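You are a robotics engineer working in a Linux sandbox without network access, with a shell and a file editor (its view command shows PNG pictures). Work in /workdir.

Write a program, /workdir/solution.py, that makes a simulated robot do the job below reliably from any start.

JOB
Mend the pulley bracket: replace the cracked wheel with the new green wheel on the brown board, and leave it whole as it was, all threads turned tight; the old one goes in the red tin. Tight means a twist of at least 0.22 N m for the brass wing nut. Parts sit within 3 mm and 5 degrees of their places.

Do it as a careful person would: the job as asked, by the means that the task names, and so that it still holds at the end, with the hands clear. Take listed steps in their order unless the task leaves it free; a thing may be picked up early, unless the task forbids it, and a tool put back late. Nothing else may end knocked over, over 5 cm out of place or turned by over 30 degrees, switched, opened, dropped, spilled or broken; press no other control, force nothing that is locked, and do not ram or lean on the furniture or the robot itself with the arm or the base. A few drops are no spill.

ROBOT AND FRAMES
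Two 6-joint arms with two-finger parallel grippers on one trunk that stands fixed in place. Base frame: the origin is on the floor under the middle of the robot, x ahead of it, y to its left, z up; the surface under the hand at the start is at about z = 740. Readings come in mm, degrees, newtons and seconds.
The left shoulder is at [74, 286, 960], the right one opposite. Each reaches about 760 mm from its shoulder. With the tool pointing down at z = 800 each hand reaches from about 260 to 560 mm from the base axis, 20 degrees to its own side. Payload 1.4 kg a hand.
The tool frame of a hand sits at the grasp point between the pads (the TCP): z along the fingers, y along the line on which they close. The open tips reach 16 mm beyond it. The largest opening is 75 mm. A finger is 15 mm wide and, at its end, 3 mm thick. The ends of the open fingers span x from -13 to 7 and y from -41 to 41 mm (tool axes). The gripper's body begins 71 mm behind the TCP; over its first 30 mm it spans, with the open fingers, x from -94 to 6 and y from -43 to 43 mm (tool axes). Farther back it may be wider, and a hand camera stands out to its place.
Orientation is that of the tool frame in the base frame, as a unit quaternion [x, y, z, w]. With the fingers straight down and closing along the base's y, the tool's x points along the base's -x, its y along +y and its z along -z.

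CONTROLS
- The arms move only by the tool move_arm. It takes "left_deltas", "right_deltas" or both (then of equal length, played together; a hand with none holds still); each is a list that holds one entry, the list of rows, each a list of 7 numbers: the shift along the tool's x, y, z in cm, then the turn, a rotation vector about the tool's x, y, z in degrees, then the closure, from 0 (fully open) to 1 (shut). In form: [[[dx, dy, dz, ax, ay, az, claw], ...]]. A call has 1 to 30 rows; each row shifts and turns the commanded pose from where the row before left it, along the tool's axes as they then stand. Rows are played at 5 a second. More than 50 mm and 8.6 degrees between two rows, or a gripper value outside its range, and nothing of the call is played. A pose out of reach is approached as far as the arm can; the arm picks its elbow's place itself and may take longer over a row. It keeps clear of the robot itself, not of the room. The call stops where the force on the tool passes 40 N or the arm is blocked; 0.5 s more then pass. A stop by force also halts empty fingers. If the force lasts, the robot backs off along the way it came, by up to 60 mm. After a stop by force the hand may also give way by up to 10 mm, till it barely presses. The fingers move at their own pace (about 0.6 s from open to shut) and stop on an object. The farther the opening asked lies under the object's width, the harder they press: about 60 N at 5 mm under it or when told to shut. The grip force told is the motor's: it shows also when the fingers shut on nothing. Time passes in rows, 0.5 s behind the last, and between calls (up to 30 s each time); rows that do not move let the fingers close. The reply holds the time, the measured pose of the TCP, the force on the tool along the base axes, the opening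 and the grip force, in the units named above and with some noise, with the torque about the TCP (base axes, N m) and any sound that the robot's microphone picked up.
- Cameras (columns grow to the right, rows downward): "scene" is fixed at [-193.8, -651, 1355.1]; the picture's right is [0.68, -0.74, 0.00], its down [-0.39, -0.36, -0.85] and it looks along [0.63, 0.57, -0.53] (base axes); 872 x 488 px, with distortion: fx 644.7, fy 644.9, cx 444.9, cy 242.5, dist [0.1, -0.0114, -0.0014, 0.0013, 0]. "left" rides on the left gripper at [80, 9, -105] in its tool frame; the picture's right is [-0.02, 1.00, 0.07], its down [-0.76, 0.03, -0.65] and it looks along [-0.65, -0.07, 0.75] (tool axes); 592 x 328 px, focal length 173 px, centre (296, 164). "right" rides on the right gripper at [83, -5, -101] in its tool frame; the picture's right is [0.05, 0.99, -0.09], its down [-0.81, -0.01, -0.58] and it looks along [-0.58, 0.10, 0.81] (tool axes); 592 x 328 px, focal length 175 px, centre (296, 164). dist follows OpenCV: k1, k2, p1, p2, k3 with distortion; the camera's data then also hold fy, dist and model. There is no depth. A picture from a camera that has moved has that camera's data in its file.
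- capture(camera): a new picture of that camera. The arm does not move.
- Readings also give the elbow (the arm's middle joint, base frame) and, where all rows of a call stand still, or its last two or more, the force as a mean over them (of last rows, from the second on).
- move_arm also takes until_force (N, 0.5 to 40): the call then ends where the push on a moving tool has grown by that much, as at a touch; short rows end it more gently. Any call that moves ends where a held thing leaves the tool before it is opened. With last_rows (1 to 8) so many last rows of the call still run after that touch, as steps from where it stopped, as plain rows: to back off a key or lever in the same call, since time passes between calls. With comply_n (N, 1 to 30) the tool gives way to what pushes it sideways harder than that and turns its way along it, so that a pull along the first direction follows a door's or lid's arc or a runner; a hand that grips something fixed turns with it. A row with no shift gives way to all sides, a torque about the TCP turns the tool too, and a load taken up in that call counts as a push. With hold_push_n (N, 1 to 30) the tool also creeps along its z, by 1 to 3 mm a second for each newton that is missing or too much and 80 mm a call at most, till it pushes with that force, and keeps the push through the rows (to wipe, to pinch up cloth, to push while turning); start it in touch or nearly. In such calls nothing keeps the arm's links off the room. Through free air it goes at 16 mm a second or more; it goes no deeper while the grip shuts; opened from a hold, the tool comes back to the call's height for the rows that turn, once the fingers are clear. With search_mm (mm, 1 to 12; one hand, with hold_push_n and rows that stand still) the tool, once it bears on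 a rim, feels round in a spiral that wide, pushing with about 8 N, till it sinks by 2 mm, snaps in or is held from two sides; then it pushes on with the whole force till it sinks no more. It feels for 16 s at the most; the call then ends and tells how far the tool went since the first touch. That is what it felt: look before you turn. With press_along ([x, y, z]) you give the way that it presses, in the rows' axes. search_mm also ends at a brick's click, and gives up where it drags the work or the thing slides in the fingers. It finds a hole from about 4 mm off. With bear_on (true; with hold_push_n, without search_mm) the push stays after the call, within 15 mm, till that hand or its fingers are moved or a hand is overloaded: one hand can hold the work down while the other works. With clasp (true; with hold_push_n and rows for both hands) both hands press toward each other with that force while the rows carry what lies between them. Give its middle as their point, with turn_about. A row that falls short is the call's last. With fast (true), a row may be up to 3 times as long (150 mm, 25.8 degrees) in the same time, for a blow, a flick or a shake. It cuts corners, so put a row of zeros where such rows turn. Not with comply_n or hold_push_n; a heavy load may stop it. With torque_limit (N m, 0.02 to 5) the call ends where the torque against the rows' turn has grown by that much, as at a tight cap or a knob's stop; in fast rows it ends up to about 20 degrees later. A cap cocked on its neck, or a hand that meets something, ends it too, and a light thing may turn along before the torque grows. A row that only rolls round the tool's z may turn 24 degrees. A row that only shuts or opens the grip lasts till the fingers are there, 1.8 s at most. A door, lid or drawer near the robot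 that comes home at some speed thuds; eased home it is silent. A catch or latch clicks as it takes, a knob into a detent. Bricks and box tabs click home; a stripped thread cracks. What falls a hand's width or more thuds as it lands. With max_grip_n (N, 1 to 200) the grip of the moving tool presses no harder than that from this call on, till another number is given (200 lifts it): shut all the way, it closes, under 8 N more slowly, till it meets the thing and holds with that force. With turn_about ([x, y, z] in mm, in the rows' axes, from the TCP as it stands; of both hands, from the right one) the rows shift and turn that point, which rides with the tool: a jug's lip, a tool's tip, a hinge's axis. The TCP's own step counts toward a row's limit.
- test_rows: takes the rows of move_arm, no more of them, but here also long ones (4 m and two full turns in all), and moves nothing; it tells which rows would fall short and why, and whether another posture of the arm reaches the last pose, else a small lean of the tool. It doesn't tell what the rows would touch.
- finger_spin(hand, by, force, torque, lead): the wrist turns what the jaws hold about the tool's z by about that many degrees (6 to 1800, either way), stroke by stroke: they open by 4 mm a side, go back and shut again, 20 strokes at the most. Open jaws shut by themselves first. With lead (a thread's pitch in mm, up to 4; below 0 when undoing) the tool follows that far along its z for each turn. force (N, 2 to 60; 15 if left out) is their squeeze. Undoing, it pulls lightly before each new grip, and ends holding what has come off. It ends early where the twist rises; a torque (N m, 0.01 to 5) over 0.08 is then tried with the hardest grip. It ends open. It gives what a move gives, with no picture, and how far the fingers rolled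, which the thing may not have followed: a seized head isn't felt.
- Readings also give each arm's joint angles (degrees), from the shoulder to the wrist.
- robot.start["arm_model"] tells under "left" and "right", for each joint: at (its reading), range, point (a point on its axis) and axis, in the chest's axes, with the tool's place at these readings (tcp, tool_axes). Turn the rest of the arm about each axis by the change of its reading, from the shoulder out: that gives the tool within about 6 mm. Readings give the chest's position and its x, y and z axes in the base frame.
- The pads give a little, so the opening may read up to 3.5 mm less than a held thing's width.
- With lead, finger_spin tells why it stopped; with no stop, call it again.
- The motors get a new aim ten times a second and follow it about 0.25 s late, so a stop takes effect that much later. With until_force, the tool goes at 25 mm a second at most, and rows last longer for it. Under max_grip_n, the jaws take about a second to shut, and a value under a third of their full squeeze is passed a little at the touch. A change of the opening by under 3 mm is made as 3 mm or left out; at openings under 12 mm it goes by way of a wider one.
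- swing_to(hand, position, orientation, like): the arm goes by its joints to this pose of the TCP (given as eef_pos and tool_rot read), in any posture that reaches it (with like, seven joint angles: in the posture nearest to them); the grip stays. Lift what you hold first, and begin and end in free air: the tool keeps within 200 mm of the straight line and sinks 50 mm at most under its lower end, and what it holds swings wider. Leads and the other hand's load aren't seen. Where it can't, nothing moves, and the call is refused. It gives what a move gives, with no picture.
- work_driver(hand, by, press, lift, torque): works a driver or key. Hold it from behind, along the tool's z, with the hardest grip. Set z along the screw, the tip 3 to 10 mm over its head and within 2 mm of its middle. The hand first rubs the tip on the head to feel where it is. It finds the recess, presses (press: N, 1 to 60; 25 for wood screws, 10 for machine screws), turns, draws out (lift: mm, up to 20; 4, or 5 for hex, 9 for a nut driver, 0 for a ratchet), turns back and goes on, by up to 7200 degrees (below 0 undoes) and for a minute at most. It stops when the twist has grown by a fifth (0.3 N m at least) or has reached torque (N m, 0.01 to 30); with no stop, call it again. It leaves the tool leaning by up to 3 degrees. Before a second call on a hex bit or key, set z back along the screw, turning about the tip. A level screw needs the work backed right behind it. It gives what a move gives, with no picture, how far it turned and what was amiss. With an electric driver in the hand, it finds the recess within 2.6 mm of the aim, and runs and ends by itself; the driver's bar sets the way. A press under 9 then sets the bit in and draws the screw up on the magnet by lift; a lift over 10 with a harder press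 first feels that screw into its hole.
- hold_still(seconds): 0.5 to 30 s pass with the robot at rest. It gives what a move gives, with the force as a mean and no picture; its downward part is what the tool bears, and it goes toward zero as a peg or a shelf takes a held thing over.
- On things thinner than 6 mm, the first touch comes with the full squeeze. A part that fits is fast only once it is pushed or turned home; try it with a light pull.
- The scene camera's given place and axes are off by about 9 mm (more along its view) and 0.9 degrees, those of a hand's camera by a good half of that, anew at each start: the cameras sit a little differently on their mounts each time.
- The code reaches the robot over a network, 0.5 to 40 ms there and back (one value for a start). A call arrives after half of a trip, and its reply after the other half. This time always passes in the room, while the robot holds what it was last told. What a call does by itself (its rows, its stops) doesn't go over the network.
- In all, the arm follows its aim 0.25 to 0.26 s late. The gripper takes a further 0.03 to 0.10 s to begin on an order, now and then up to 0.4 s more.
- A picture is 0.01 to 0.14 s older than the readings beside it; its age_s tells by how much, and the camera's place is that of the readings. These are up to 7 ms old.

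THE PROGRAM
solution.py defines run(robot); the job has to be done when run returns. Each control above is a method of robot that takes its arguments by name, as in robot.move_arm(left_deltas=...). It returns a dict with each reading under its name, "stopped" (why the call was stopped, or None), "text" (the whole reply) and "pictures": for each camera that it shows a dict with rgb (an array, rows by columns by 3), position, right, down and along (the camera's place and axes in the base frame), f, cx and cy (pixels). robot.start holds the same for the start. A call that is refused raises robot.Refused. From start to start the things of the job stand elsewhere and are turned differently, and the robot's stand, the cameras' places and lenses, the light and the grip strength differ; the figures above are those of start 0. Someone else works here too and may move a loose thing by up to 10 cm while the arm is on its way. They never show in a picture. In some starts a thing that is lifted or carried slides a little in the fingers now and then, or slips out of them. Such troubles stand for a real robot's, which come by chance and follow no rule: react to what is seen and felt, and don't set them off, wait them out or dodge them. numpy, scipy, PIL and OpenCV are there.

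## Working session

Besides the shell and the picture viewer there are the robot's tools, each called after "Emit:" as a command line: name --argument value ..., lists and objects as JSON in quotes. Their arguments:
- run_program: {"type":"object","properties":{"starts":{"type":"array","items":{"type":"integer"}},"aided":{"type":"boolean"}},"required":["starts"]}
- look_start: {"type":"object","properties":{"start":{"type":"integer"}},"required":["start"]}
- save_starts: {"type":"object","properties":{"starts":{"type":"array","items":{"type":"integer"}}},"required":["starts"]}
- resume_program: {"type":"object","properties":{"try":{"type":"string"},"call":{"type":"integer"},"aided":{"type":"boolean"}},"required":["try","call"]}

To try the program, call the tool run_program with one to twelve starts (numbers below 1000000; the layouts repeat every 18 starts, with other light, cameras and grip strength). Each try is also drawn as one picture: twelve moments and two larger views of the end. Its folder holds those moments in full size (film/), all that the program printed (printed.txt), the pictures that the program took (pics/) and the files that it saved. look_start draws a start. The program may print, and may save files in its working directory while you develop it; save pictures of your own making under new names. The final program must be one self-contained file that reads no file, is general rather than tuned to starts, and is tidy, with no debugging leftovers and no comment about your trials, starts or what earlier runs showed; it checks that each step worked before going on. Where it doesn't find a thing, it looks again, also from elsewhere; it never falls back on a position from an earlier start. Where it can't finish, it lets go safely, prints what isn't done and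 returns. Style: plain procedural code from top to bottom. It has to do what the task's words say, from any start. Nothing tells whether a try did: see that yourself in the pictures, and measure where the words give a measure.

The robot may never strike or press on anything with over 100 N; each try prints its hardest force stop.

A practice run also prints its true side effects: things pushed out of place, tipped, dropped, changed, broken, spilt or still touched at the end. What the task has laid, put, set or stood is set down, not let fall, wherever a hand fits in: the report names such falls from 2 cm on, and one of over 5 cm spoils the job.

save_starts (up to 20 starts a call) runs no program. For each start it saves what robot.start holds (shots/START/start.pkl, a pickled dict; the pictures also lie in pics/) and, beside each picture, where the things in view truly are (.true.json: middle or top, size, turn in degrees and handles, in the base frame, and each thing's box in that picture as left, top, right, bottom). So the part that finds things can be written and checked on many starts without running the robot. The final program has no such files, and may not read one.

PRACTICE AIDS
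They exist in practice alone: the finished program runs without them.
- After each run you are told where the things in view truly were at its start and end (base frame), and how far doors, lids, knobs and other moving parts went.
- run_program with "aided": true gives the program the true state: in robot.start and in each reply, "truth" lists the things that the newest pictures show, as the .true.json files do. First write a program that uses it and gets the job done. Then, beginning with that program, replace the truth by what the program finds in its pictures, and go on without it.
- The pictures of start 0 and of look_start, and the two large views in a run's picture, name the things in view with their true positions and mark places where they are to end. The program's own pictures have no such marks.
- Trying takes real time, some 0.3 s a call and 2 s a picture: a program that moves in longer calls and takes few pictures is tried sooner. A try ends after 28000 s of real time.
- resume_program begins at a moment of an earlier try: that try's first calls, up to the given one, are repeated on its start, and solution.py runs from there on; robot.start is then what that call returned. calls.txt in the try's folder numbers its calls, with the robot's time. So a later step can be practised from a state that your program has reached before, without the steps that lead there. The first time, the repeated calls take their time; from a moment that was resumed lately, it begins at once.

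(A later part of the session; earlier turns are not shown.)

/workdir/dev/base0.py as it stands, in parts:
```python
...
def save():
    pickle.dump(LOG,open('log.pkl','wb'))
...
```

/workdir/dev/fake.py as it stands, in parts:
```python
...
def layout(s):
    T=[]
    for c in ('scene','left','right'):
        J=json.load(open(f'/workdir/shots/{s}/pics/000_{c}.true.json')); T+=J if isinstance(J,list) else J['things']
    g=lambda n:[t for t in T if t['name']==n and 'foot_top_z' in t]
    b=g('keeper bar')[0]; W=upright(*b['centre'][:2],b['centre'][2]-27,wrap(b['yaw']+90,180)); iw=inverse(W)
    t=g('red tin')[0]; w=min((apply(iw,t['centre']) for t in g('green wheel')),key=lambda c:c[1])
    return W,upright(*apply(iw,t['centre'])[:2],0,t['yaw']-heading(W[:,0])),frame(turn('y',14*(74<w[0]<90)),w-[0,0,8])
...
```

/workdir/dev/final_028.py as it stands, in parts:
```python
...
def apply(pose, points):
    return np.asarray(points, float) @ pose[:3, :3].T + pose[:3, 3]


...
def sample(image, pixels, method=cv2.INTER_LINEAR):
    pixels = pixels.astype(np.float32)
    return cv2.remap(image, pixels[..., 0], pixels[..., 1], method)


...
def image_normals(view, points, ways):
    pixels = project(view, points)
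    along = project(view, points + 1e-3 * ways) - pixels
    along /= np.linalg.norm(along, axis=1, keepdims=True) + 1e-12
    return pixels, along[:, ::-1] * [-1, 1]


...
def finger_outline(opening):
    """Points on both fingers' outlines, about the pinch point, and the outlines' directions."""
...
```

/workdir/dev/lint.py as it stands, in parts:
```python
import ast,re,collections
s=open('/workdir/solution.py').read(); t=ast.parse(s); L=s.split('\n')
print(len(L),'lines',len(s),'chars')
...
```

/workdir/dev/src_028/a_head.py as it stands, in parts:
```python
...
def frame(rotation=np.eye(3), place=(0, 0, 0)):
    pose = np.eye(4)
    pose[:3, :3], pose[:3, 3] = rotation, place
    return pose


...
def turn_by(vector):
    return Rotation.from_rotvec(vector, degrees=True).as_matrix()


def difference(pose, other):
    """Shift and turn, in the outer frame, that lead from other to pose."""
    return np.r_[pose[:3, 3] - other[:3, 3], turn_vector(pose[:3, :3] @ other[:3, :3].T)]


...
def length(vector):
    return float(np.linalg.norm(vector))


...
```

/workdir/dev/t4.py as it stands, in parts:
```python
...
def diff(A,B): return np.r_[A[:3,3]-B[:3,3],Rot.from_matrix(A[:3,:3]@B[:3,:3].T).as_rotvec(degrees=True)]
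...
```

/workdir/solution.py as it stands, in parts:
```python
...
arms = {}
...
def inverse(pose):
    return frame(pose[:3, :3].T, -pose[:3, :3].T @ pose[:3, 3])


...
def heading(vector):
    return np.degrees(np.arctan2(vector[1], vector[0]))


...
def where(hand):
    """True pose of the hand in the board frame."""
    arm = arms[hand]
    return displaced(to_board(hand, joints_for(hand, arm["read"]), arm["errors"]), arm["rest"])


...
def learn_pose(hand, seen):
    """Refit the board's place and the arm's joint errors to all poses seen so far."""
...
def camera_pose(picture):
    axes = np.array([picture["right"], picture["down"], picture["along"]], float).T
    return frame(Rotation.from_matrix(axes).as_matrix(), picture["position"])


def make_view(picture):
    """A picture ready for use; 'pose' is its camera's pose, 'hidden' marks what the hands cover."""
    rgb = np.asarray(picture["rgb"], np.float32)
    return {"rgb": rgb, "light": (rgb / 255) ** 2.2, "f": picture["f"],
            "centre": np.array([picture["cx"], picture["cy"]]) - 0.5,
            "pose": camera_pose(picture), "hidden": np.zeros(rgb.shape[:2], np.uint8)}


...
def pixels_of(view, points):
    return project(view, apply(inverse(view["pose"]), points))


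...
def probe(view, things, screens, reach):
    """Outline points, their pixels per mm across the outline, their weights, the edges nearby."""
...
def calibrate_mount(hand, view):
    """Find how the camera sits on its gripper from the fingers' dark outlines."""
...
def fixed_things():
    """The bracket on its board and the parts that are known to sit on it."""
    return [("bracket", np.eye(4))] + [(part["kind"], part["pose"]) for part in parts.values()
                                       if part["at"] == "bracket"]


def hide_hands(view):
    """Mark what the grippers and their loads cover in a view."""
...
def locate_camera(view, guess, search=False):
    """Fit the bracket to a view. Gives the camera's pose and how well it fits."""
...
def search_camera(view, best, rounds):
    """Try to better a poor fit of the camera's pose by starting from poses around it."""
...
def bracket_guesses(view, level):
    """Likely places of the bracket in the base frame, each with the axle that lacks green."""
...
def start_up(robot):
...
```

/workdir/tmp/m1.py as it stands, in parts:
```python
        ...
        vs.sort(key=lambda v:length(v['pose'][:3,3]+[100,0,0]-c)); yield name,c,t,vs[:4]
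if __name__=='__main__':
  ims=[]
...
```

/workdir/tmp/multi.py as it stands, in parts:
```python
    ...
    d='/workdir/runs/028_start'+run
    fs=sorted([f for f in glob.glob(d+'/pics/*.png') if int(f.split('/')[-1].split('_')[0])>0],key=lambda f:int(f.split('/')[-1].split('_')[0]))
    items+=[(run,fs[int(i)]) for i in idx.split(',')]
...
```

View /workdir/tmp/s_1017.png

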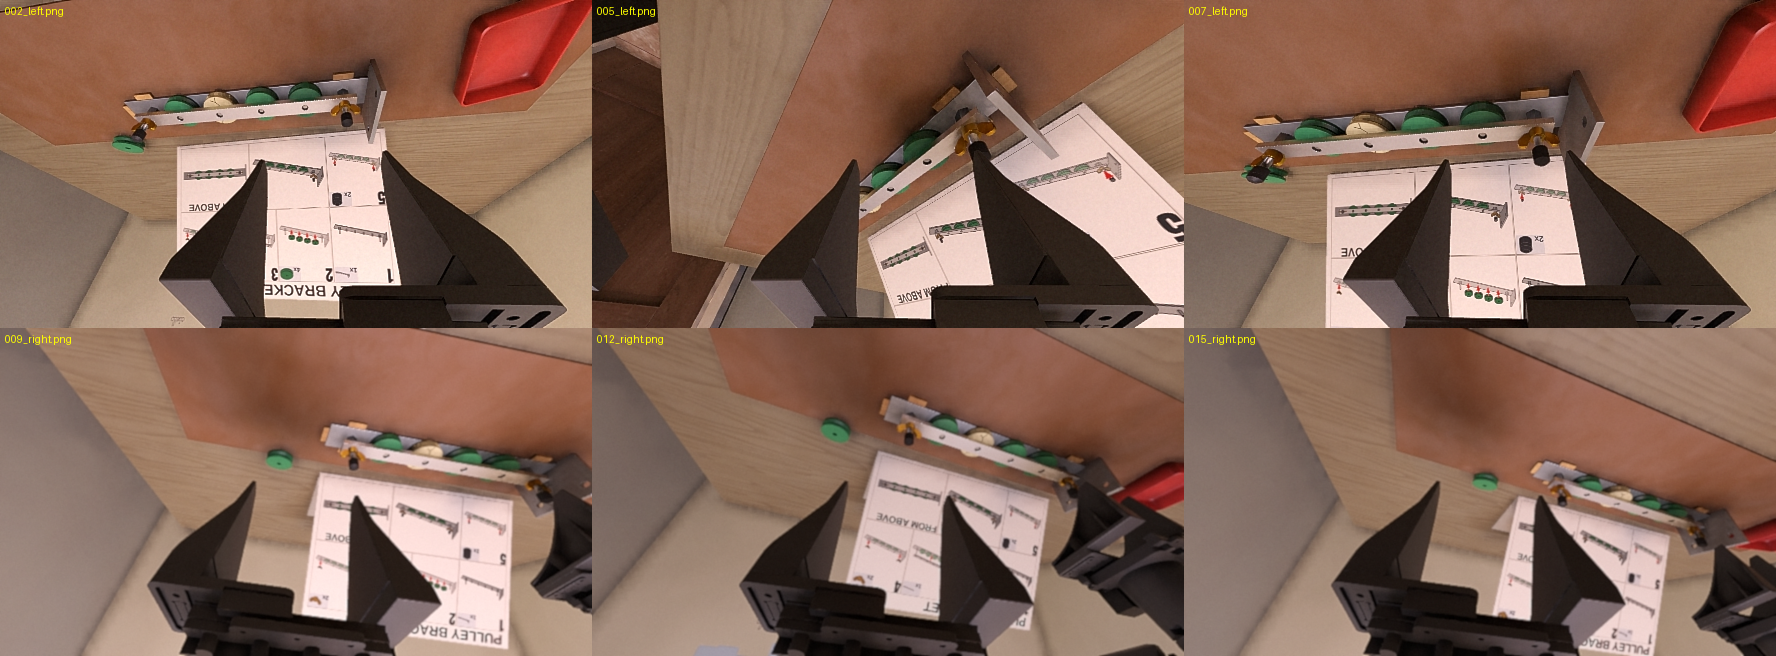

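```bash
cd /workdir && cat runs/031_start1017/pics/009_right.json; echo; cat runs/031_start1017/pics/000_right.json; echo; cat dev/build.sh; cat dev/x1.py; sed -n 1,80p dev/devkit.py; ls tmp | tr '\n' ' '
```

```text
{"position": [262.8, -186.3, 1025.5], "right": [-0.1011, 0.9897, -0.1018], "down": [0.5929, 0.1422, 0.7926], "along": [0.7989, 0.0198, -0.6012], "f": 197.6, "cx": 296.0, "cy": 164.0, "age_s": 0.042}
{"position": [200.4, -431.3, 1124.9], "right": [-0.1217, 0.9898, -0.0746], "down": [0.8077, 0.1425, 0.5722], "along": [0.577, 0.0094, -0.8167], "f": 197.6, "cx": 296.0, "cy": 164.0, "age_s": 0.042}
#!/bin/bash
# build.sh [experiment.py] -> dev build with recorder;  build.sh final -> clean build
cd /workdir
if [ "$1" = final ]; then cat dev/src/*.py | grep -v '#DEV' > solution.py
else cat dev/src/*.py $1 dev/devkit.py > solution.py; fi
python3 -c "import solution"
def st(h,*a):
    A=arms[h]; note(*a,'at',where(h)[:3,3].round(1),'dq',(joints_for(h,A['aim'])-joints_for(h,A['read']))[3:].round(1),'F',A['force'],A['torque'][2],'op',A['opening'])
def told(name,pose):
    k=parts[name]['kind']; key={'new wheel':'green wheel','cracked wheel':'cracked','bar':'keeper','tin':'red tin'}.get(name,k)
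    c=apply(pose,[0,0,{'cap':8.5,'nut':10,'bar':4,'wheel':8,'tin':15}[k]]); s='%s y%.0f t%.0f'%(pose[:3,3].round(1),heading(pose[:,0]),tilt(pose))
    T=truth(key)
    if T:
        t=min(T,key=lambda t:length(t[:3]-c)); s+=' err %s %.0f T%d'%((c-t[:3]).round(1),wrap(heading(pose[:,0])-t[3]+90*(k=='tin'),180)*(k in('nut','bar','tin')),t[4])
    return s


# ======== DEV
import pickle as _pk, time as _time, traceback as _tb, zlib as _zl
np.set_printoptions(precision=2, suppress=True, linewidth=220)
REC = []; _LOG = []; VIEWS = []
def note(*a, view=None, pose=None):
    r = state.get("robot")
    _LOG.append("[%d %.0fs] " % (getattr(r, "n", 0), getattr(r, "t", 0)) + " ".join(("%.2f" % x if isinstance(x, float) else str(x)) for x in a))
    if view is not None and pose is not None:
        VIEWS.append((r.n, pose, fixed_things(), np.packbits(view["hidden"])))
def truth(name, k=None):
    W = state["robot"].W; out = []
    for t in state["robot"].truth or []:
        if name in t["name"] and "foot_top_z" in t:
            out.append(np.r_[apply(inverse(W), t["centre"]), wrap(t["yaw"] + 90 - heading(W[:, 0])), t["tilt"]].round(1))
    return sorted(out, key=lambda o: o[1])
def checkpoint():
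    r = state["robot"]
    r.marks[r.n] = _pk.dumps((arms, parts, {k: v for k, v in state.items() if k != "robot"}, r.W)); note("CHECKPOINT", r.n)
class Recorder:
    def __init__(s, robot):
        s.r = robot; s.start = robot.start; s.Refused = robot.Refused; s.n = 0; s.t = 0; s.marks = {}; s.W = None
        s.truth = robot.start.get("truth"); REC.append(("start", {}, dict(robot.start)))
        if s.truth and not robot.start.get("time_s", 1):
            g = lambda n: [t for t in s.truth if t["name"] == n and "centre" in t]
            c = sorted([np.array(t["centre"]) for t in g("thread cap")], key=lambda c: c[1]); o = (c[0] + c[1]) / 2
            s.W = upright(o[0], o[1], g("cracked wheel")[0]["centre"][2] - 14, heading(c[1] - c[0]) - 90)
    def __getattr__(s, name):
        def call(**kw):
            r = getattr(s.r, name)(**kw); s.n += 1; s.t = r.get("time_s", s.t); s.truth = r.get("truth", s.truth); s.last = r
            REC.append((name, kw, dict(r)))
            odd = [l for l in r["text"].split("\n") if not l.startswith(("left_", "right_", "chest", "time_s", "head", "taken", "left joints", "right joints", "right_mean", "left_mean")) and "stops so far" not in l]
            if odd: note("   >>", " | ".join(odd)[:260])
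            return r
        return call
def restore(folder, n):
    a, p, s, W = _pk.loads(_pk.load(open(folder + "/marks.pkl", "rb"))[n])
    arms.update(a); parts.update(p); state.update(s); state["robot"].W = W; state["robot"].n = n
_run = run
def run(robot):
    r = Recorder(robot); state["robot"] = r; t0 = _time.time()
    try:
        _run(r)
    except Exception:
        note(_tb.format_exc()); print(_tb.format_exc()[-600:])
    note("real", _time.time() - t0, "cpu", _time.process_time())
    open("log.txt", "w").write("\n".join(_LOG) + "\n")
    for _, _, rep in REC:
        rep["pictures"] = {c: {k: v for k, v in p.items() if k != "rgb"} for c, p in rep.get("pictures", {}).items()}
    _pk.dump((REC, VIEWS), open("rec.pkl", "wb")); _pk.dump(r.marks, open("marks.pkl", "wb"))
D.pkl a.py b.py c.py c1.py c2.py d1.py e1.py ed1.py ed2.py ed3.py ed4.py ed5.py exp.py f0_00.png f0_01.png f0_02.png f0_03.png f0_04.png f0_05.png f0_06.png f0_07.png f0_08.png f0_09.png f0_10.png f0_11.png f0_12.png f0_13.png f0_14.png f0_16.png f0_17.png f0_18.png f0_19.png f0_20.png f0_21.png f0_22.png f0_23.png f0_24.png f0_25.png f0_26.png f0_27.png f0_28.png f0_29.png f0_30.png f13_00.png f13_01.png f13_02.png f13_03.png f13_04.png f13_05.png f13_06.png f13_07.png f13_08.png f13_09.png f13_10.png f13_11.png f13_12.png f13_13.png f13_14.png f13_16.png f13_17.png f13_18.png f13_19.png f13_20.png f13_21.png f13_22.png f13_23.png f13_24.png f13_25.png f13_26.png f13_27.png f13_28.png f13_29.png f13_30.png f2_00.png f2_01.png f2_02.png f2_03.png f2_04.png f2_05.png f2_06.png f2_07.png f2_08.png f2_09.png f2_10.png f2_11.png f2_12.png f2_13.png f2_14.png f2_16.png f2_17.png f2_18.png f2_19.png f2_20.png f2_21.png f2_22.png f2_23.png f2_24.png f2_25.png f2_26.png f2_27.png f2_28.png f2_29.png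 f2_30.png f6_00.png f6_01.png f6_02.png f6_03.png f6_04.png f6_05.png f6_06.png f6_07.png f6_08.png f6_09.png f6_10.png f6_11.png f6_12.png f6_13.png f6_14.png f6_16.png f6_17.png f6_18.png f6_19.png f6_20.png f6_21.png f6_22.png f6_23.png f6_24.png f6_25.png f6_26.png f6_27.png f6_28.png f6_29.png f6_30.png fake fing.pkl fits.pkl k.py k1.pkl k1.py k2.py k3.py m.py m1.png m1.py m2.png m2.py m3.png m3.py m4.py m_left0.png m_left1.png m_right0.png m_right1.png m_scene0.png m_scene1.png multi.py n1.py n2.py n3.py n4.py n5.py nutviews.pkl o0 o1 o2 p1.py r1.py r2.py r3.py r5.py s1.py s_1003a.png s_1003b.png s_1003c.png s_1006.png s_1008.png s_1009.png s_1017.png s_999.png sheet.py t1.py t2.py t3.py t4.py tq.py v.png v0.png v1.png v1.py 
```

Emit:
save_starts --starts '[998,999,1000,1001,1002,1003,1004,1005,1006,1007,1008,1009,1010,1011,1012,1013,1014,1015,1016,1017]'

```text
shots/998: start.pkl, pics/000_scene.true.json, pics/000_right.true.json, pics/000_left.true.json
shots/999: start.pkl, pics/000_scene.true.json, pics/000_right.true.json, pics/000_left.true.json
shots/1000: start.pkl, pics/000_scene.true.json, pics/000_right.true.json, pics/000_left.true.json
shots/1001: start.pkl, pics/000_scene.true.json, pics/000_right.true.json, pics/000_left.true.json
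shots/1002: start.pkl, pics/000_scene.true.json, pics/000_right.true.json, pics/000_left.true.json
shots/1003: start.pkl, pics/000_scene.true.json, pics/000_right.true.json, pics/000_left.true.json
shots/1004: start.pkl, pics/000_scene.true.json, pics/000_right.true.json, pics/000_left.true.json
shots/1005: start.pkl, pics/000_scene.true.json, pics/000_right.true.json, pics/000_left.true.json
shots/1006: start.pkl, pics/000_scene.true.json, pics/000_right.true.json, pics/000_left.true.json
shots/1007: start.pkl, pics/000_scene.true.json, pics/000_right.true.json, pics/000_left.true.json
shots/1008: start.pkl, pics/000_scene.true.json, pics/000_right.true.json, pics/000_left.true.json
shots/1009: start.pkl, pics/000_scene.true.json, pics/000_right.true.json, pics/000_left.true.json
shots/1010: start.pkl, pics/000_scene.true.json, pics/000_right.true.json, pics/000_left.true.json
shots/1011: start.pkl, pics/000_scene.true.json, pics/000_right.true.json, pics/000_left.true.json
shots/1012: start.pkl, pics/000_scene.true.json, pics/000_right.true.json, pics/000_left.true.json
shots/1013: start.pkl, pics/000_scene.true.json, pics/000_right.true.json, pics/000_left.true.json
shots/1014: start.pkl, pics/000_scene.true.json, pics/000_right.true.json, pics/000_left.true.json
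shots/1015: start.pkl, pics/000_scene.true.json, pics/000_right.true.json, pics/000_left.true.json
shots/1016: start.pkl, pics/000_scene.true.json, pics/000_right.true.json, pics/000_left.true.json
shots/1017: start.pkl, pics/000_scene.true.json, pics/000_right.true.json, pics/000_left.true.json
```

```bash
cd /workdir && cat > tmp/sv.py <<'E'
import sys,glob,json,pickle,importlib.util,numpy as np,os,cv2
from PIL import Image
np.set_printoptions(precision=2,suppress=True,linewidth=200)
def load(path):
    sp=importlib.util.spec_from_file_location('S',path); S=importlib.util.module_from_spec(sp); sp.loader.exec_module(S); return S
def pic(f,blur=0):
    p=json.load(open(f[:-4]+'.json')); p['rgb']=np.array(Image.open(f).convert('RGB'))
    if blur: p['rgb']=cv2.GaussianBlur(p['rgb'],(0,0),blur)
    return p
def files(d):
    return sorted([f for f in glob.glob(d+'/pics/*.png') if int(f.split('/')[-1].split('_')[0])>0],key=lambda f:int(f.split('/')[-1].split('_')[0]))
if __name__=='__main__':
    S=load('/workdir/solution.py')
    for d in sorted(glob.glob('/workdir/runs/028_*')+glob.glob('/workdir/runs/031_*')):
        n=d.split('start')[-1]
        if not os.path.exists('/workdir/shots/'+n): continue
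        if len(sys.argv)>1 and n not in sys.argv[1:]: continue
        st=pickle.load(open('/workdir/shots/%s/start.pkl'%n,'rb'))
        class R: start=st
        S.start_up(R)
        given={h:S.inverse(S.arms[h]['read'])@S.camera_pose(st['pictures'][h]) for h in S.HANDS}
        fs=files(d); out=n
        for hand in S.HANDS:
            mine=[f for f in fs[:9] if hand in f]
            arm=S.arms[hand]
            for f in mine[:3]:
                p=pic(f); arm['read']=S.camera_pose(p)@S.inverse(given[hand])
                view=S.make_view(p); view['hand']=hand
                arm['mount'],fingers=S.calibrate_mount(hand,view)
                view['pose']=arm['read']@arm['mount']; fits=[]
                for guess in S.bracket_guesses(view,748):
                    arm['errors']=np.r_[guess,np.zeros(6)]
                    view['pose']=S.where(hand)@arm['mount']; S.hide_hands(view)
                    fits.append(S.search_camera(view,S.locate_camera(view,view['pose'],search=True),20))
                    if fits[-1][1]>0.87: break
                pose,share,count=max(fits,key=S.merit)
                out+=' | %s f%.2f '%(hand[0],fingers)+' '.join('%.2f/%d'%f[1:] for f in fits)
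                if fingers>0.7 and share>0.82 and count>250:
                    board=arm['read']@arm['mount']@S.inverse(pose)
                    arm['errors'][:4]=[*board[:3,3],S.heading(board[:,0])]; S.learn_pose(hand,pose@S.inverse(arm['mount']))
                    break
            if hand=='left':
                last=[f for f in fs[:fs.index([g for g in fs if 'right' in g][0])]][-1]
                arm['read']=S.camera_pose(pic(last))@S.inverse(given[hand])
        print(out,flush=True)
E
python3 tmp/sv.py
```

```text
1000 | l f0.97 0.94/780 | r f0.96 0.88/661
1001 | l f1.00 0.92/776 | r f0.95 0.93/842
1002 | l f0.90 0.93/843 | r f0.93 0.88/621
1003 | l f0.95 0.76/648 0.75/659 0.75/662 0.75/658 | l f0.98 0.91/793 | r f0.95 0.80/599 0.79/612 0.79/604 0.57/426 | r f0.87 0.55/371 0.37/224 0.34/194 0.56/362 | r f0.91 0.86/456 0.60/382 0.85/459 0.85/446
1004 | l f0.93 0.95/926 | r f0.96 0.90/685
1005 | l f0.90 0.93/877 | r f0.94 0.93/701
1006 | l f0.98 0.92/676 | r f0.95 0.86/647 0.31/133 0.87/664
1007 | l f0.89 0.90/651 | r f0.99 0.92/700
1008 | l f0.88 0.95/700 | r f0.84 0.89/672
1009 | l f0.88 0.96/1000 | r f0.87 0.87/637
998 | l f0.90 0.89/845 | r f0.95 0.94/726
999 | l f0.94 0.87/863 | r f0.94 0.94/810
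1010 | l f0.94 0.90/680 | r f0.93 0.90/852
1011 | l f0.97 0.92/615 | r f0.97 0.93/734
1012 | l f0.97 0.94/1075 | r f0.96 0.88/649
1013 | l f0.99 0.96/883 | r f0.85 0.93/768
1014 | l f0.92 0.44/419 0.27/163 0.66/665 0.90/1014 | r f0.89 0.88/638
1015 | l f0.97 0.94/791 | r f0.97 0.90/726
1016 | l f0.86 0.96/980 | r f0.90 0.92/749
1017 | l f1.00 0.73/711 0.35/227 0.91/876 | r f0.92 0.80/650 0.27/182 0.79/653 0.80/579 | r f0.95 0.77/520 0.34/151 0.73/513 0.78/456 | r f0.95 0.77/507 0.30/189 0.78/521 0.51/438
```

```bash
cd /workdir && cat > tmp/sv2.py <<'E'
import sys; sys.path.insert(0,'/workdir/tmp')
from sv import *
S=load('/workdir/solution.py')
def setup(S,d):
    n=d.split('start')[-1]
    st=pickle.load(open('/workdir/shots/%s/start.pkl'%n,'rb'))
    class R: start=st
    S.start_up(R)
    return {h:S.inverse(S.arms[h]['read'])@S.camera_pose(st['pictures'][h]) for h in S.HANDS}
def first(S,given,f,blur=0):
    hand='left' if 'left' in f else 'right'; arm=S.arms[hand]
    p=pic(f,blur); arm['read']=S.camera_pose(p)@S.inverse(given[hand])
    view=S.make_view(p); view['hand']=hand
    arm['mount'],fingers=S.calibrate_mount(hand,view)
    view['pose']=arm['read']@arm['mount']; fits=[]
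    for guess in S.bracket_guesses(view,748):
        arm['errors']=np.r_[guess,np.zeros(6)]
        view['pose']=S.where(hand)@arm['mount']; S.hide_hands(view)
        fits.append(S.search_camera(view,S.locate_camera(view,view['pose'],search=True),20))
        if fits[-1][1]>0.87: break
    return view,fits
def overlay(S,view,pose,z=4):
    view['pose']=pose
    pts,pulls,w,off,st=S.probe(view,S.fixed_things(),[],2)
    px=S.pixels_of(view,pts)
    good=((np.abs(off)<0.8)&(st>0)).any(axis=1)
    im=cv2.resize(view['rgb'].clip(0,255).astype(np.uint8),None,fx=z,fy=z,interpolation=cv2.INTER_CUBIC)
    for p,g,ww in zip(px,good,w):
        cv2.circle(im,tuple(int(v) for v in (p+0.5)*z),2 if ww>0.3 else 1,(0,255,0) if g else (255,0,0),-1)
    return im
if __name__=='__main__':
    ims=[]
    for d,f in (('031_start1017','009_right'),('028_start1003','012_right')):
        d='/workdir/runs/'+d; given=setup(S,d)
        view,fits=first(S,given,d+'/pics/'+f+'.png')
        for ft in fits: print(ft[0][:3,3],ft[1:])
        ims.append(overlay(S,view,max(fits,key=S.merit)[0],3)[:630,400:])
    Image.fromarray(np.vstack(ims)).save('/workdir/tmp/v.png')
E
python3 tmp/sv2.py
```

```text
[-206.02 -247.86  278.32] (np.float64(0.7958131453262522), np.float64(651.4620247869448))
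[-206.03 -247.83  278.32] (np.float64(0.789555472104394), np.float64(645.9851468403427))
[-205.87 -247.82  278.42] (np.float64(0.7948072555826341), np.float64(653.8958823998344))
[-206.04 -247.83  278.31] (np.float64(0.7945060076025747), np.float64(650.0321455216251))
[-195.98 -165.39  266.89] (np.float64(0.7787361772135092), np.float64(619.5866331644045))
[-190.66 -256.06  268.26] (np.float64(0.4769110294671242), np.float64(304.1084909391122))
[-195.99 -165.39  266.88] (np.float64(0.7805437245077443), np.float64(620.7574068762794))
[-195.97 -165.39  266.9 ] (np.float64(0.7779239440849348), np.float64(618.9424105688183))
```

View /workdir/tmp/v.png

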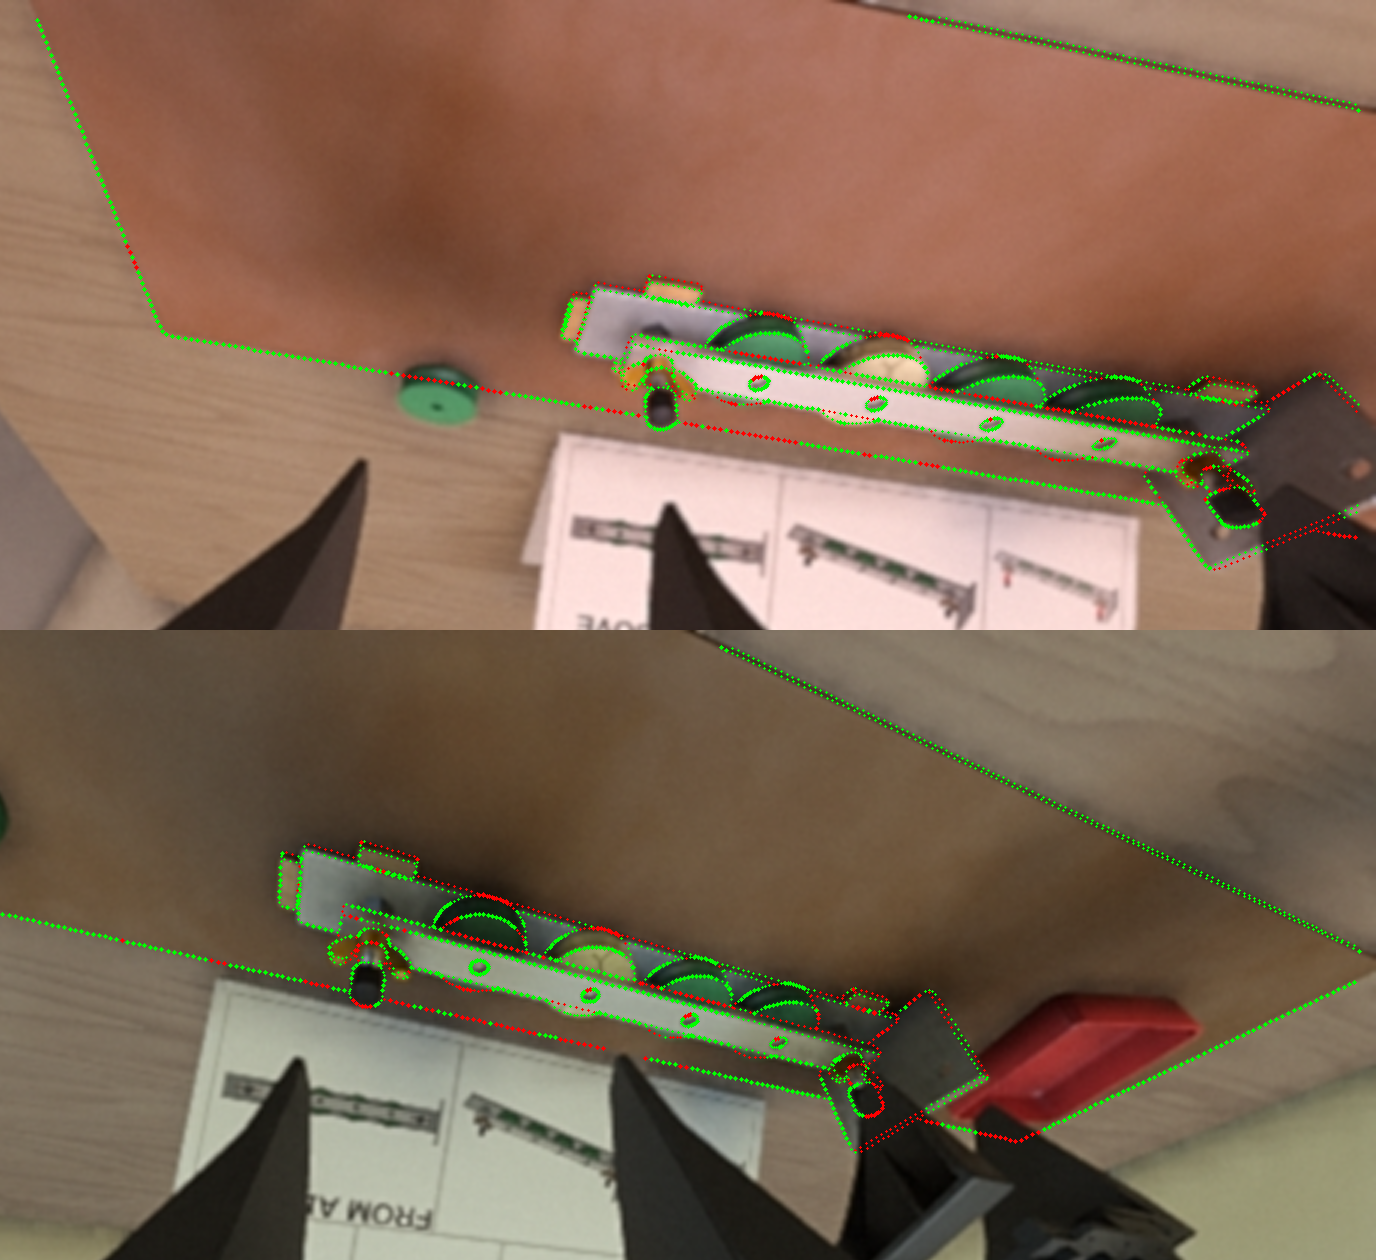

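```bash
cd /workdir && cat > tmp/cam.py <<'E'
import sys; sys.path.insert(0,'/workdir/tmp')
from sv import *
S=load('/workdir/dev/final_028.py')
cache='/workdir/tmp/cam.pkl'; C=pickle.load(open(cache,'rb')) if os.path.exists(cache) else {}
for d in glob.glob('/workdir/shots/*'):
    n=int(d.split('/')[-1])
    if (n,'left') in C: continue
    st=pickle.load(open(d+'/start.pkl','rb'))
    class R: start=st
    S.start_up(R)
    for h in S.HANDS:
        view=S.make_view(st['pictures'][h]); view['hand']=h
        mount,share=S.calibrate_mount(h,view)
        pts,ways=S.finger_outline(S.arms[h]['opening'])
        px,nr=S.image_normals(view,S.apply(S.inverse(mount),pts),ways@mount[:3,:3])
        t=np.arange(-4,4.01,0.25)
        prof=S.sample(view['rgb'].mean(axis=2),px[:,None]+t[:,None]*nr[:,None],cv2.INTER_CUBIC)
        amp=np.abs(prof[:,-1]-prof[:,0]); sl=np.abs(np.diff(prof,axis=1)).max(axis=1)*4
        ok=amp>np.median(amp)
        sigma=np.median(amp[ok]/sl[ok])/2.507
        g=view['rgb'].mean(axis=2); noise=np.median(np.abs(g-cv2.GaussianBlur(g,(0,0),1.5)))*1.5
        C[n,h]=(sigma,np.median(g),noise,share,view['f'],np.mean(view['rgb'].max(axis=2)>250))
pickle.dump(C,open(cache,'wb'))
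names=['blur','bright','noise','fingers','f','sat']; K=list(C); A=np.array([C[k] for k in K])
print(len(K)//2,'starts')
for i,nm in enumerate(names):
    o=np.argsort(A[:,i]); f=lambda js:' '.join('%d%s:%.2f'%(K[j][0],K[j][1][0],A[j,i]) for j in js)
    print(nm,np.percentile(A[:,i],[10,50,90]),'LOW',f(o[:6]),'HIGH',f(o[::-1][:6]))
for k in [(1017,'right'),(1003,'right'),(1003,'left')]+[(int(a),h) for a in sys.argv[1:] for h in S.HANDS]: print(k,np.array(C[k]))
E
python3 tmp/cam.py
```

```text
38 starts
blur [0.34 0.51 0.73] LOW 14r:0.26 1r:0.26 1013l:0.26 998r:0.28 1007r:0.28 1002l:0.32 HIGH 6r:0.79 1000r:0.77 12l:0.76 13r:0.76 14l:0.75 999l:0.75
bright [106.33 132.5  162.17] LOW 10r:68.00 1013r:93.33 16r:94.67 1007r:95.33 1014r:95.67 13r:101.00 HIGH 1008r:200.00 0r:182.67 1000l:181.00 8l:180.33 15l:175.33 0l:172.33
noise [1.23 1.8  2.77] LOW 13r:1.00 17l:1.09 1003l:1.16 1003r:1.17 2l:1.18 14l:1.19 HIGH 1013r:3.17 1002l:3.04 14r:3.00 1010r:2.98 8l:2.94 15r:2.90
fingers [0.88 0.95 0.99] LOW 8l:0.85 1013r:0.85 6l:0.86 1016r:0.87 14r:0.88 1007l:0.88 HIGH 1006r:1.00 1015l:1.00 0r:1.00 1013l:1.00 17l:1.00 1000r:1.00
f [176.5  192.8  212.25] LOW 5l:172.60 0l:173.00 1002r:173.10 0r:174.60 1011l:174.60 1006r:174.90 HIGH 13r:218.40 1012l:217.80 16l:217.40 1003l:216.70 13l:216.50 1013l:216.30
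sat [0.   0.   0.05] LOW 1009r:0.00 1009l:0.00 8r:0.00 11l:0.00 1012r:0.00 1012l:0.00 HIGH 1008r:0.28 0r:0.25 1008l:0.08 1014l:0.06 1000r:0.06 9r:0.06
(1017, 'right') [  0.72 119.67   1.35   0.96 197.6    0.  ]
(1003, 'right') [  0.67 110.     1.17   0.94 189.7    0.  ]
(1003, 'left') [  0.46 124.67   1.16   0.97 216.7    0.  ]
```

Emit:
save_starts --starts '[2000,2001,2002,2003,2004,2005,2006,2007,2008,2009,2010,2011,2012,2013,2014,2015,2016,2017,2018,2019]'

```text
shots/2000: start.pkl, pics/000_scene.true.json, pics/000_right.true.json, pics/000_left.true.json
shots/2001: start.pkl, pics/000_scene.true.json, pics/000_right.true.json, pics/000_left.true.json
shots/2002: start.pkl, pics/000_scene.true.json, pics/000_right.true.json, pics/000_left.true.json
shots/2003: start.pkl, pics/000_scene.true.json, pics/000_right.true.json, pics/000_left.true.json
shots/2004: start.pkl, pics/000_scene.true.json, pics/000_right.true.json, pics/000_left.true.json
shots/2005: start.pkl, pics/000_scene.true.json, pics/000_right.true.json, pics/000_left.true.json
shots/2006: start.pkl, pics/000_scene.true.json, pics/000_right.true.json, pics/000_left.true.json
shots/2007: start.pkl, pics/000_scene.true.json, pics/000_right.true.json, pics/000_left.true.json
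shots/2008: start.pkl, pics/000_scene.true.json, pics/000_right.true.json, pics/000_left.true.json
shots/2009: start.pkl, pics/000_scene.true.json, pics/000_right.true.json, pics/000_left.true.json
shots/2010: start.pkl, pics/000_scene.true.json, pics/000_right.true.json, pics/000_left.true.json
shots/2011: start.pkl, pics/000_scene.true.json, pics/000_right.true.json, pics/000_left.true.json
shots/2012: start.pkl, pics/000_scene.true.json, pics/000_right.true.json, pics/000_left.true.json
shots/2013: start.pkl, pics/000_scene.true.json, pics/000_right.true.json, pics/000_left.true.json
shots/2014: start.pkl, pics/000_scene.true.json, pics/000_right.true.json, pics/000_left.true.json
shots/2015: start.pkl, pics/000_scene.true.json, pics/000_right.true.json, pics/000_left.true.json
shots/2016: start.pkl, pics/000_scene.true.json, pics/000_right.true.json, pics/000_left.true.json
shots/2017: start.pkl, pics/000_scene.true.json, pics/000_right.true.json, pics/000_left.true.json
shots/2018: start.pkl, pics/000_scene.true.json, pics/000_right.true.json, pics/000_left.true.json
shots/2019: start.pkl, pics/000_scene.true.json, pics/000_right.true.json, pics/000_left.true.json
```

Emit:
save_starts --starts '[2020,2021,2022,2023,2024,2025,2026,2027,2028,2029,2030,2031,2032,2033,2034,2035,2036,2037,2038,2039]'

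```text
shots/2020: start.pkl, pics/000_scene.true.json, pics/000_right.true.json, pics/000_left.true.json
shots/2021: start.pkl, pics/000_scene.true.json, pics/000_right.true.json, pics/000_left.true.json
shots/2022: start.pkl, pics/000_scene.true.json, pics/000_right.true.json, pics/000_left.true.json
shots/2023: start.pkl, pics/000_scene.true.json, pics/000_right.true.json, pics/000_left.true.json
shots/2024: start.pkl, pics/000_scene.true.json, pics/000_right.true.json, pics/000_left.true.json
shots/2025: start.pkl, pics/000_scene.true.json, pics/000_right.true.json, pics/000_left.true.json
shots/2026: start.pkl, pics/000_scene.true.json, pics/000_right.true.json, pics/000_left.true.json
shots/2027: start.pkl, pics/000_scene.true.json, pics/000_right.true.json, pics/000_left.true.json
shots/2028: start.pkl, pics/000_scene.true.json, pics/000_right.true.json, pics/000_left.true.json
shots/2029: start.pkl, pics/000_scene.true.json, pics/000_right.true.json, pics/000_left.true.json
shots/2030: start.pkl, pics/000_scene.true.json, pics/000_right.true.json, pics/000_left.true.json
shots/2031: start.pkl, pics/000_scene.true.json, pics/000_right.true.json, pics/000_left.true.json
shots/2032: start.pkl, pics/000_scene.true.json, pics/000_right.true.json, pics/000_left.true.json
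shots/2033: start.pkl, pics/000_scene.true.json, pics/000_right.true.json, pics/000_left.true.json
shots/2034: start.pkl, pics/000_scene.true.json, pics/000_right.true.json, pics/000_left.true.json
shots/2035: start.pkl, pics/000_scene.true.json, pics/000_right.true.json, pics/000_left.true.json
shots/2036: start.pkl, pics/000_scene.true.json, pics/000_right.true.json, pics/000_left.true.json
shots/2037: start.pkl, pics/000_scene.true.json, pics/000_right.true.json, pics/000_left.true.json
shots/2038: start.pkl, pics/000_scene.true.json, pics/000_right.true.json, pics/000_left.true.json
shots/2039: start.pkl, pics/000_scene.true.json, pics/000_right.true.json, pics/000_left.true.json
```

Emit:
save_starts --starts '[2040,2041,2042,2043,2044,2045,2046,2047,2048,2049,2050,2051,2052,2053,2054,2055,2056,2057,2058,2059]'

```text
shots/2040: start.pkl, pics/000_scene.true.json, pics/000_right.true.json, pics/000_left.true.json
shots/2041: start.pkl, pics/000_scene.true.json, pics/000_right.true.json, pics/000_left.true.json
shots/2042: start.pkl, pics/000_scene.true.json, pics/000_right.true.json, pics/000_left.true.json
shots/2043: start.pkl, pics/000_scene.true.json, pics/000_right.true.json, pics/000_left.true.json
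shots/2044: start.pkl, pics/000_scene.true.json, pics/000_right.true.json, pics/000_left.true.json
shots/2045: start.pkl, pics/000_scene.true.json, pics/000_right.true.json, pics/000_left.true.json
shots/2046: start.pkl, pics/000_scene.true.json, pics/000_right.true.json, pics/000_left.true.json
shots/2047: start.pkl, pics/000_scene.true.json, pics/000_right.true.json, pics/000_left.true.json
shots/2048: start.pkl, pics/000_scene.true.json, pics/000_right.true.json, pics/000_left.true.json
shots/2049: start.pkl, pics/000_scene.true.json, pics/000_right.true.json, pics/000_left.true.json
shots/2050: start.pkl, pics/000_scene.true.json, pics/000_right.true.json, pics/000_left.true.json
shots/2051: start.pkl, pics/000_scene.true.json, pics/000_right.true.json, pics/000_left.true.json
shots/2052: start.pkl, pics/000_scene.true.json, pics/000_right.true.json, pics/000_left.true.json
shots/2053: start.pkl, pics/000_scene.true.json, pics/000_right.true.json, pics/000_left.true.json
shots/2054: start.pkl, pics/000_scene.true.json, pics/000_right.true.json, pics/000_left.true.json
shots/2055: start.pkl, pics/000_scene.true.json, pics/000_right.true.json, pics/000_left.true.json
shots/2056: start.pkl, pics/000_scene.true.json, pics/000_right.true.json, pics/000_left.true.json
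shots/2057: start.pkl, pics/000_scene.true.json, pics/000_right.true.json, pics/000_left.true.json
shots/2058: start.pkl, pics/000_scene.true.json, pics/000_right.true.json, pics/000_left.true.json
shots/2059: start.pkl, pics/000_scene.true.json, pics/000_right.true.json, pics/000_left.true.json
```

Emit:
save_starts --starts '[2060,2061,2062,2063,2064,2065,2066,2067,2068,2069,2070,2071,2072,2073,2074,2075,2076,2077,2078,2079]'

```text
shots/2060: start.pkl, pics/000_scene.true.json, pics/000_right.true.json, pics/000_left.true.json
shots/2061: start.pkl, pics/000_scene.true.json, pics/000_right.true.json, pics/000_left.true.json
shots/2062: start.pkl, pics/000_scene.true.json, pics/000_right.true.json, pics/000_left.true.json
shots/2063: start.pkl, pics/000_scene.true.json, pics/000_right.true.json, pics/000_left.true.json
shots/2064: start.pkl, pics/000_scene.true.json, pics/000_right.true.json, pics/000_left.true.json
shots/2065: start.pkl, pics/000_scene.true.json, pics/000_right.true.json, pics/000_left.true.json
shots/2066: start.pkl, pics/000_scene.true.json, pics/000_right.true.json, pics/000_left.true.json
shots/2067: start.pkl, pics/000_scene.true.json, pics/000_right.true.json, pics/000_left.true.json
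shots/2068: start.pkl, pics/000_scene.true.json, pics/000_right.true.json, pics/000_left.true.json
shots/2069: start.pkl, pics/000_scene.true.json, pics/000_right.true.json, pics/000_left.true.json
shots/2070: start.pkl, pics/000_scene.true.json, pics/000_right.true.json, pics/000_left.true.json
shots/2071: start.pkl, pics/000_scene.true.json, pics/000_right.true.json, pics/000_left.true.json
shots/2072: start.pkl, pics/000_scene.true.json, pics/000_right.true.json, pics/000_left.true.json
shots/2073: start.pkl, pics/000_scene.true.json, pics/000_right.true.json, pics/000_left.true.json
shots/2074: start.pkl, pics/000_scene.true.json, pics/000_right.true.json, pics/000_left.true.json
shots/2075: start.pkl, pics/000_scene.true.json, pics/000_right.true.json, pics/000_left.true.json
shots/2076: start.pkl, pics/000_scene.true.json, pics/000_right.true.json, pics/000_left.true.json
shots/2077: start.pkl, pics/000_scene.true.json, pics/000_right.true.json, pics/000_left.true.json
shots/2078: start.pkl, pics/000_scene.true.json, pics/000_right.true.json, pics/000_left.true.json
shots/2079: start.pkl, pics/000_scene.true.json, pics/000_right.true.json, pics/000_left.true.json
```

Emit:
save_starts --starts '[2080,2081,2082,2083,2084,2085,2086,2087,2088,2089,2090,2091,2092,2093,2094,2095,1018,1019,1020,1021]'

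```text
shots/2080: start.pkl, pics/000_scene.true.json, pics/000_right.true.json, pics/000_left.true.json
shots/2081: start.pkl, pics/000_scene.true.json, pics/000_right.true.json, pics/000_left.true.json
shots/2082: start.pkl, pics/000_scene.true.json, pics/000_right.true.json, pics/000_left.true.json
shots/2083: start.pkl, pics/000_scene.true.json, pics/000_right.true.json, pics/000_left.true.json
shots/2084: start.pkl, pics/000_scene.true.json, pics/000_right.true.json, pics/000_left.true.json
shots/2085: start.pkl, pics/000_scene.true.json, pics/000_right.true.json, pics/000_left.true.json
shots/2086: start.pkl, pics/000_scene.true.json, pics/000_right.true.json, pics/000_left.true.json
shots/2087: start.pkl, pics/000_scene.true.json, pics/000_right.true.json, pics/000_left.true.json
shots/2088: start.pkl, pics/000_scene.true.json, pics/000_right.true.json, pics/000_left.true.json
shots/2089: start.pkl, pics/000_scene.true.json, pics/000_right.true.json, pics/000_left.true.json
shots/2090: start.pkl, pics/000_scene.true.json, pics/000_right.true.json, pics/000_left.true.json
shots/2091: start.pkl, pics/000_scene.true.json, pics/000_right.true.json, pics/000_left.true.json
shots/2092: start.pkl, pics/000_scene.true.json, pics/000_right.true.json, pics/000_left.true.json
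shots/2093: start.pkl, pics/000_scene.true.json, pics/000_right.true.json, pics/000_left.true.json
shots/2094: start.pkl, pics/000_scene.true.json, pics/000_right.true.json, pics/000_left.true.json
shots/2095: start.pkl, pics/000_scene.true.json, pics/000_right.true.json, pics/000_left.true.json
shots/1018: start.pkl, pics/000_scene.true.json, pics/000_right.true.json, pics/000_left.true.json
shots/1019: start.pkl, pics/000_scene.true.json, pics/000_right.true.json, pics/000_left.true.json
shots/1020: start.pkl, pics/000_scene.true.json, pics/000_right.true.json, pics/000_left.true.json
shots/1021: start.pkl, pics/000_scene.true.json, pics/000_right.true.json, pics/000_left.true.json
```

```bash
cd /workdir && md5sum solution.py
python3 tmp/cam.py
```

```text
a262f6d14317dc0fd76395430d55cf35  solution.py
138 starts
blur [0.33 0.51 0.75] LOW 2041l:0.25 2024r:0.25 14r:0.26 1r:0.26 1013l:0.26 2010r:0.26 HIGH 2029l:0.84 2026r:0.84 2008r:0.82 2092r:0.82 2052l:0.81 2034l:0.80
bright [105.83 134.67 160.67] LOW 10r:68.00 2092r:82.67 2062r:85.67 1018r:88.33 2033r:92.67 1013r:93.33 HIGH 2091l:204.67 1008r:200.00 2078l:190.33 0r:182.67 1000l:181.00 8l:180.33
noise [1.28 1.84 2.76] LOW 2029l:0.99 13r:1.00 2045r:1.02 2038l:1.05 1021l:1.07 17l:1.09 HIGH 2093r:3.24 1013r:3.17 2074l:3.07 2046r:3.05 2066l:3.04 1002l:3.04
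fingers [0.88 0.95 0.99] LOW 2039l:0.80 2016r:0.82 2033l:0.83 2008l:0.83 2011r:0.84 2036r:0.85 HIGH 17l:1.00 1000r:1.00 17r:1.00 1013l:1.00 2063r:1.00 2025l:1.00
f [176.85 195.9  215.1 ] LOW 5l:172.60 0l:173.00 2026r:173.00 2016l:173.00 1002r:173.10 1019r:173.10 HIGH 2056r:219.20 2011r:218.80 2004l:218.70 2092l:218.60 2031r:218.50 13r:218.40
sat [0.   0.   0.05] LOW 1009r:0.00 1009l:0.00 8r:0.00 2045r:0.00 1001r:0.00 1003r:0.00 HIGH 2012r:0.32 2091l:0.32 1008r:0.28 0r:0.25 2037l:0.20 2016l:0.15
(1017, 'right') [  0.72 119.67   1.35   0.96 197.6    0.  ]
(1003, 'right') [  0.67 110.     1.17   0.94 189.7    0.  ]
(1003, 'left') [  0.46 124.67   1.16   0.97 216.7    0.  ]
```

```bash
cd /workdir && cat > tmp/sv3.py <<'E'
# all local minima met in the first look: share against distance from the best one
import sys; sys.path.insert(0,'/workdir/tmp')
from sv2 import *
rows=[]
orig=S.locate_camera; met=[]
def spy(*a,**k):
    r=orig(*a,**k); met.append(r); return r
S.locate_camera=spy
for d in sorted(glob.glob('/workdir/runs/028_*')+glob.glob('/workdir/runs/031_*')):
    fs=files(d)
    for hand in S.HANDS:
        f=[g for g in fs if hand in g][0]
        given=setup(S,d); met.clear()
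        view,fits=first(S,given,f)
        best=max(fits,key=S.merit)
        rng=np.random.default_rng(1)
        for _ in range(12):
            S.locate_camera(view,S.frame(S.turn_by(rng.normal(0,3,3)),rng.normal(0,25,3))@best[0],search=True)
        top=max(met,key=S.merit)
        for p,s,c in met:
            e=S.inverse(p)[:3,3]-S.inverse(top[0])[:3,3]
            rows.append((int(d.split('start')[-1]),hand=='right',s,top[1],S.length(e),S.length(S.difference(p,top[0])[3:]),best[1]))
R=np.array(rows); np.save('/workdir/tmp/minima.npy',R)
for lo,hi in ((.5,.55),(.55,.6),(.6,.65),(.65,.7),(.7,.75),(.75,.8),(.8,.85),(.85,1)):
    m=(R[:,2]>=lo)&(R[:,2]<hi); print(lo,m.sum(),'bracket off mm',np.percentile(R[m,4],[50,90,100]),'deg',np.percentile(R[m,5],[50,90,100]))
print('missed best:',sorted({(int(r[0]),int(r[1]),round(r[6],2),round(r[3],2)) for r in R if r[3]>r[6]+0.03}))
E
time python3 tmp/sv3.py
```

```text
0.5 64 bracket off mm [23.69 67.14 86.02] deg [ 5.39 12.65 20.99]
0.55 82 bracket off mm [26.6  65.95 72.66] deg [ 2.9   8.74 13.7 ]
0.6 70 bracket off mm [27.14 69.87 72.67] deg [ 3.    7.84 10.27]
0.65 31 bracket off mm [64.16 66.86 67.67] deg [0.72 1.92 5.11]
0.7 67 bracket off mm [ 2.12  6.28 44.21] deg [0.76 1.71 4.83]
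0.75 90 bracket off mm [0.   0.86 8.28] deg [0.   0.1  1.37]
0.8 121 bracket off mm [0.41 0.41 4.93] deg [0.07 0.07 1.35]
0.85 556 bracket off mm [0.   0.01 2.51] deg [0.   0.   0.77]
missed best: []
real	5m42.371s
user	5m38.044s
sys	0m2.700s
```

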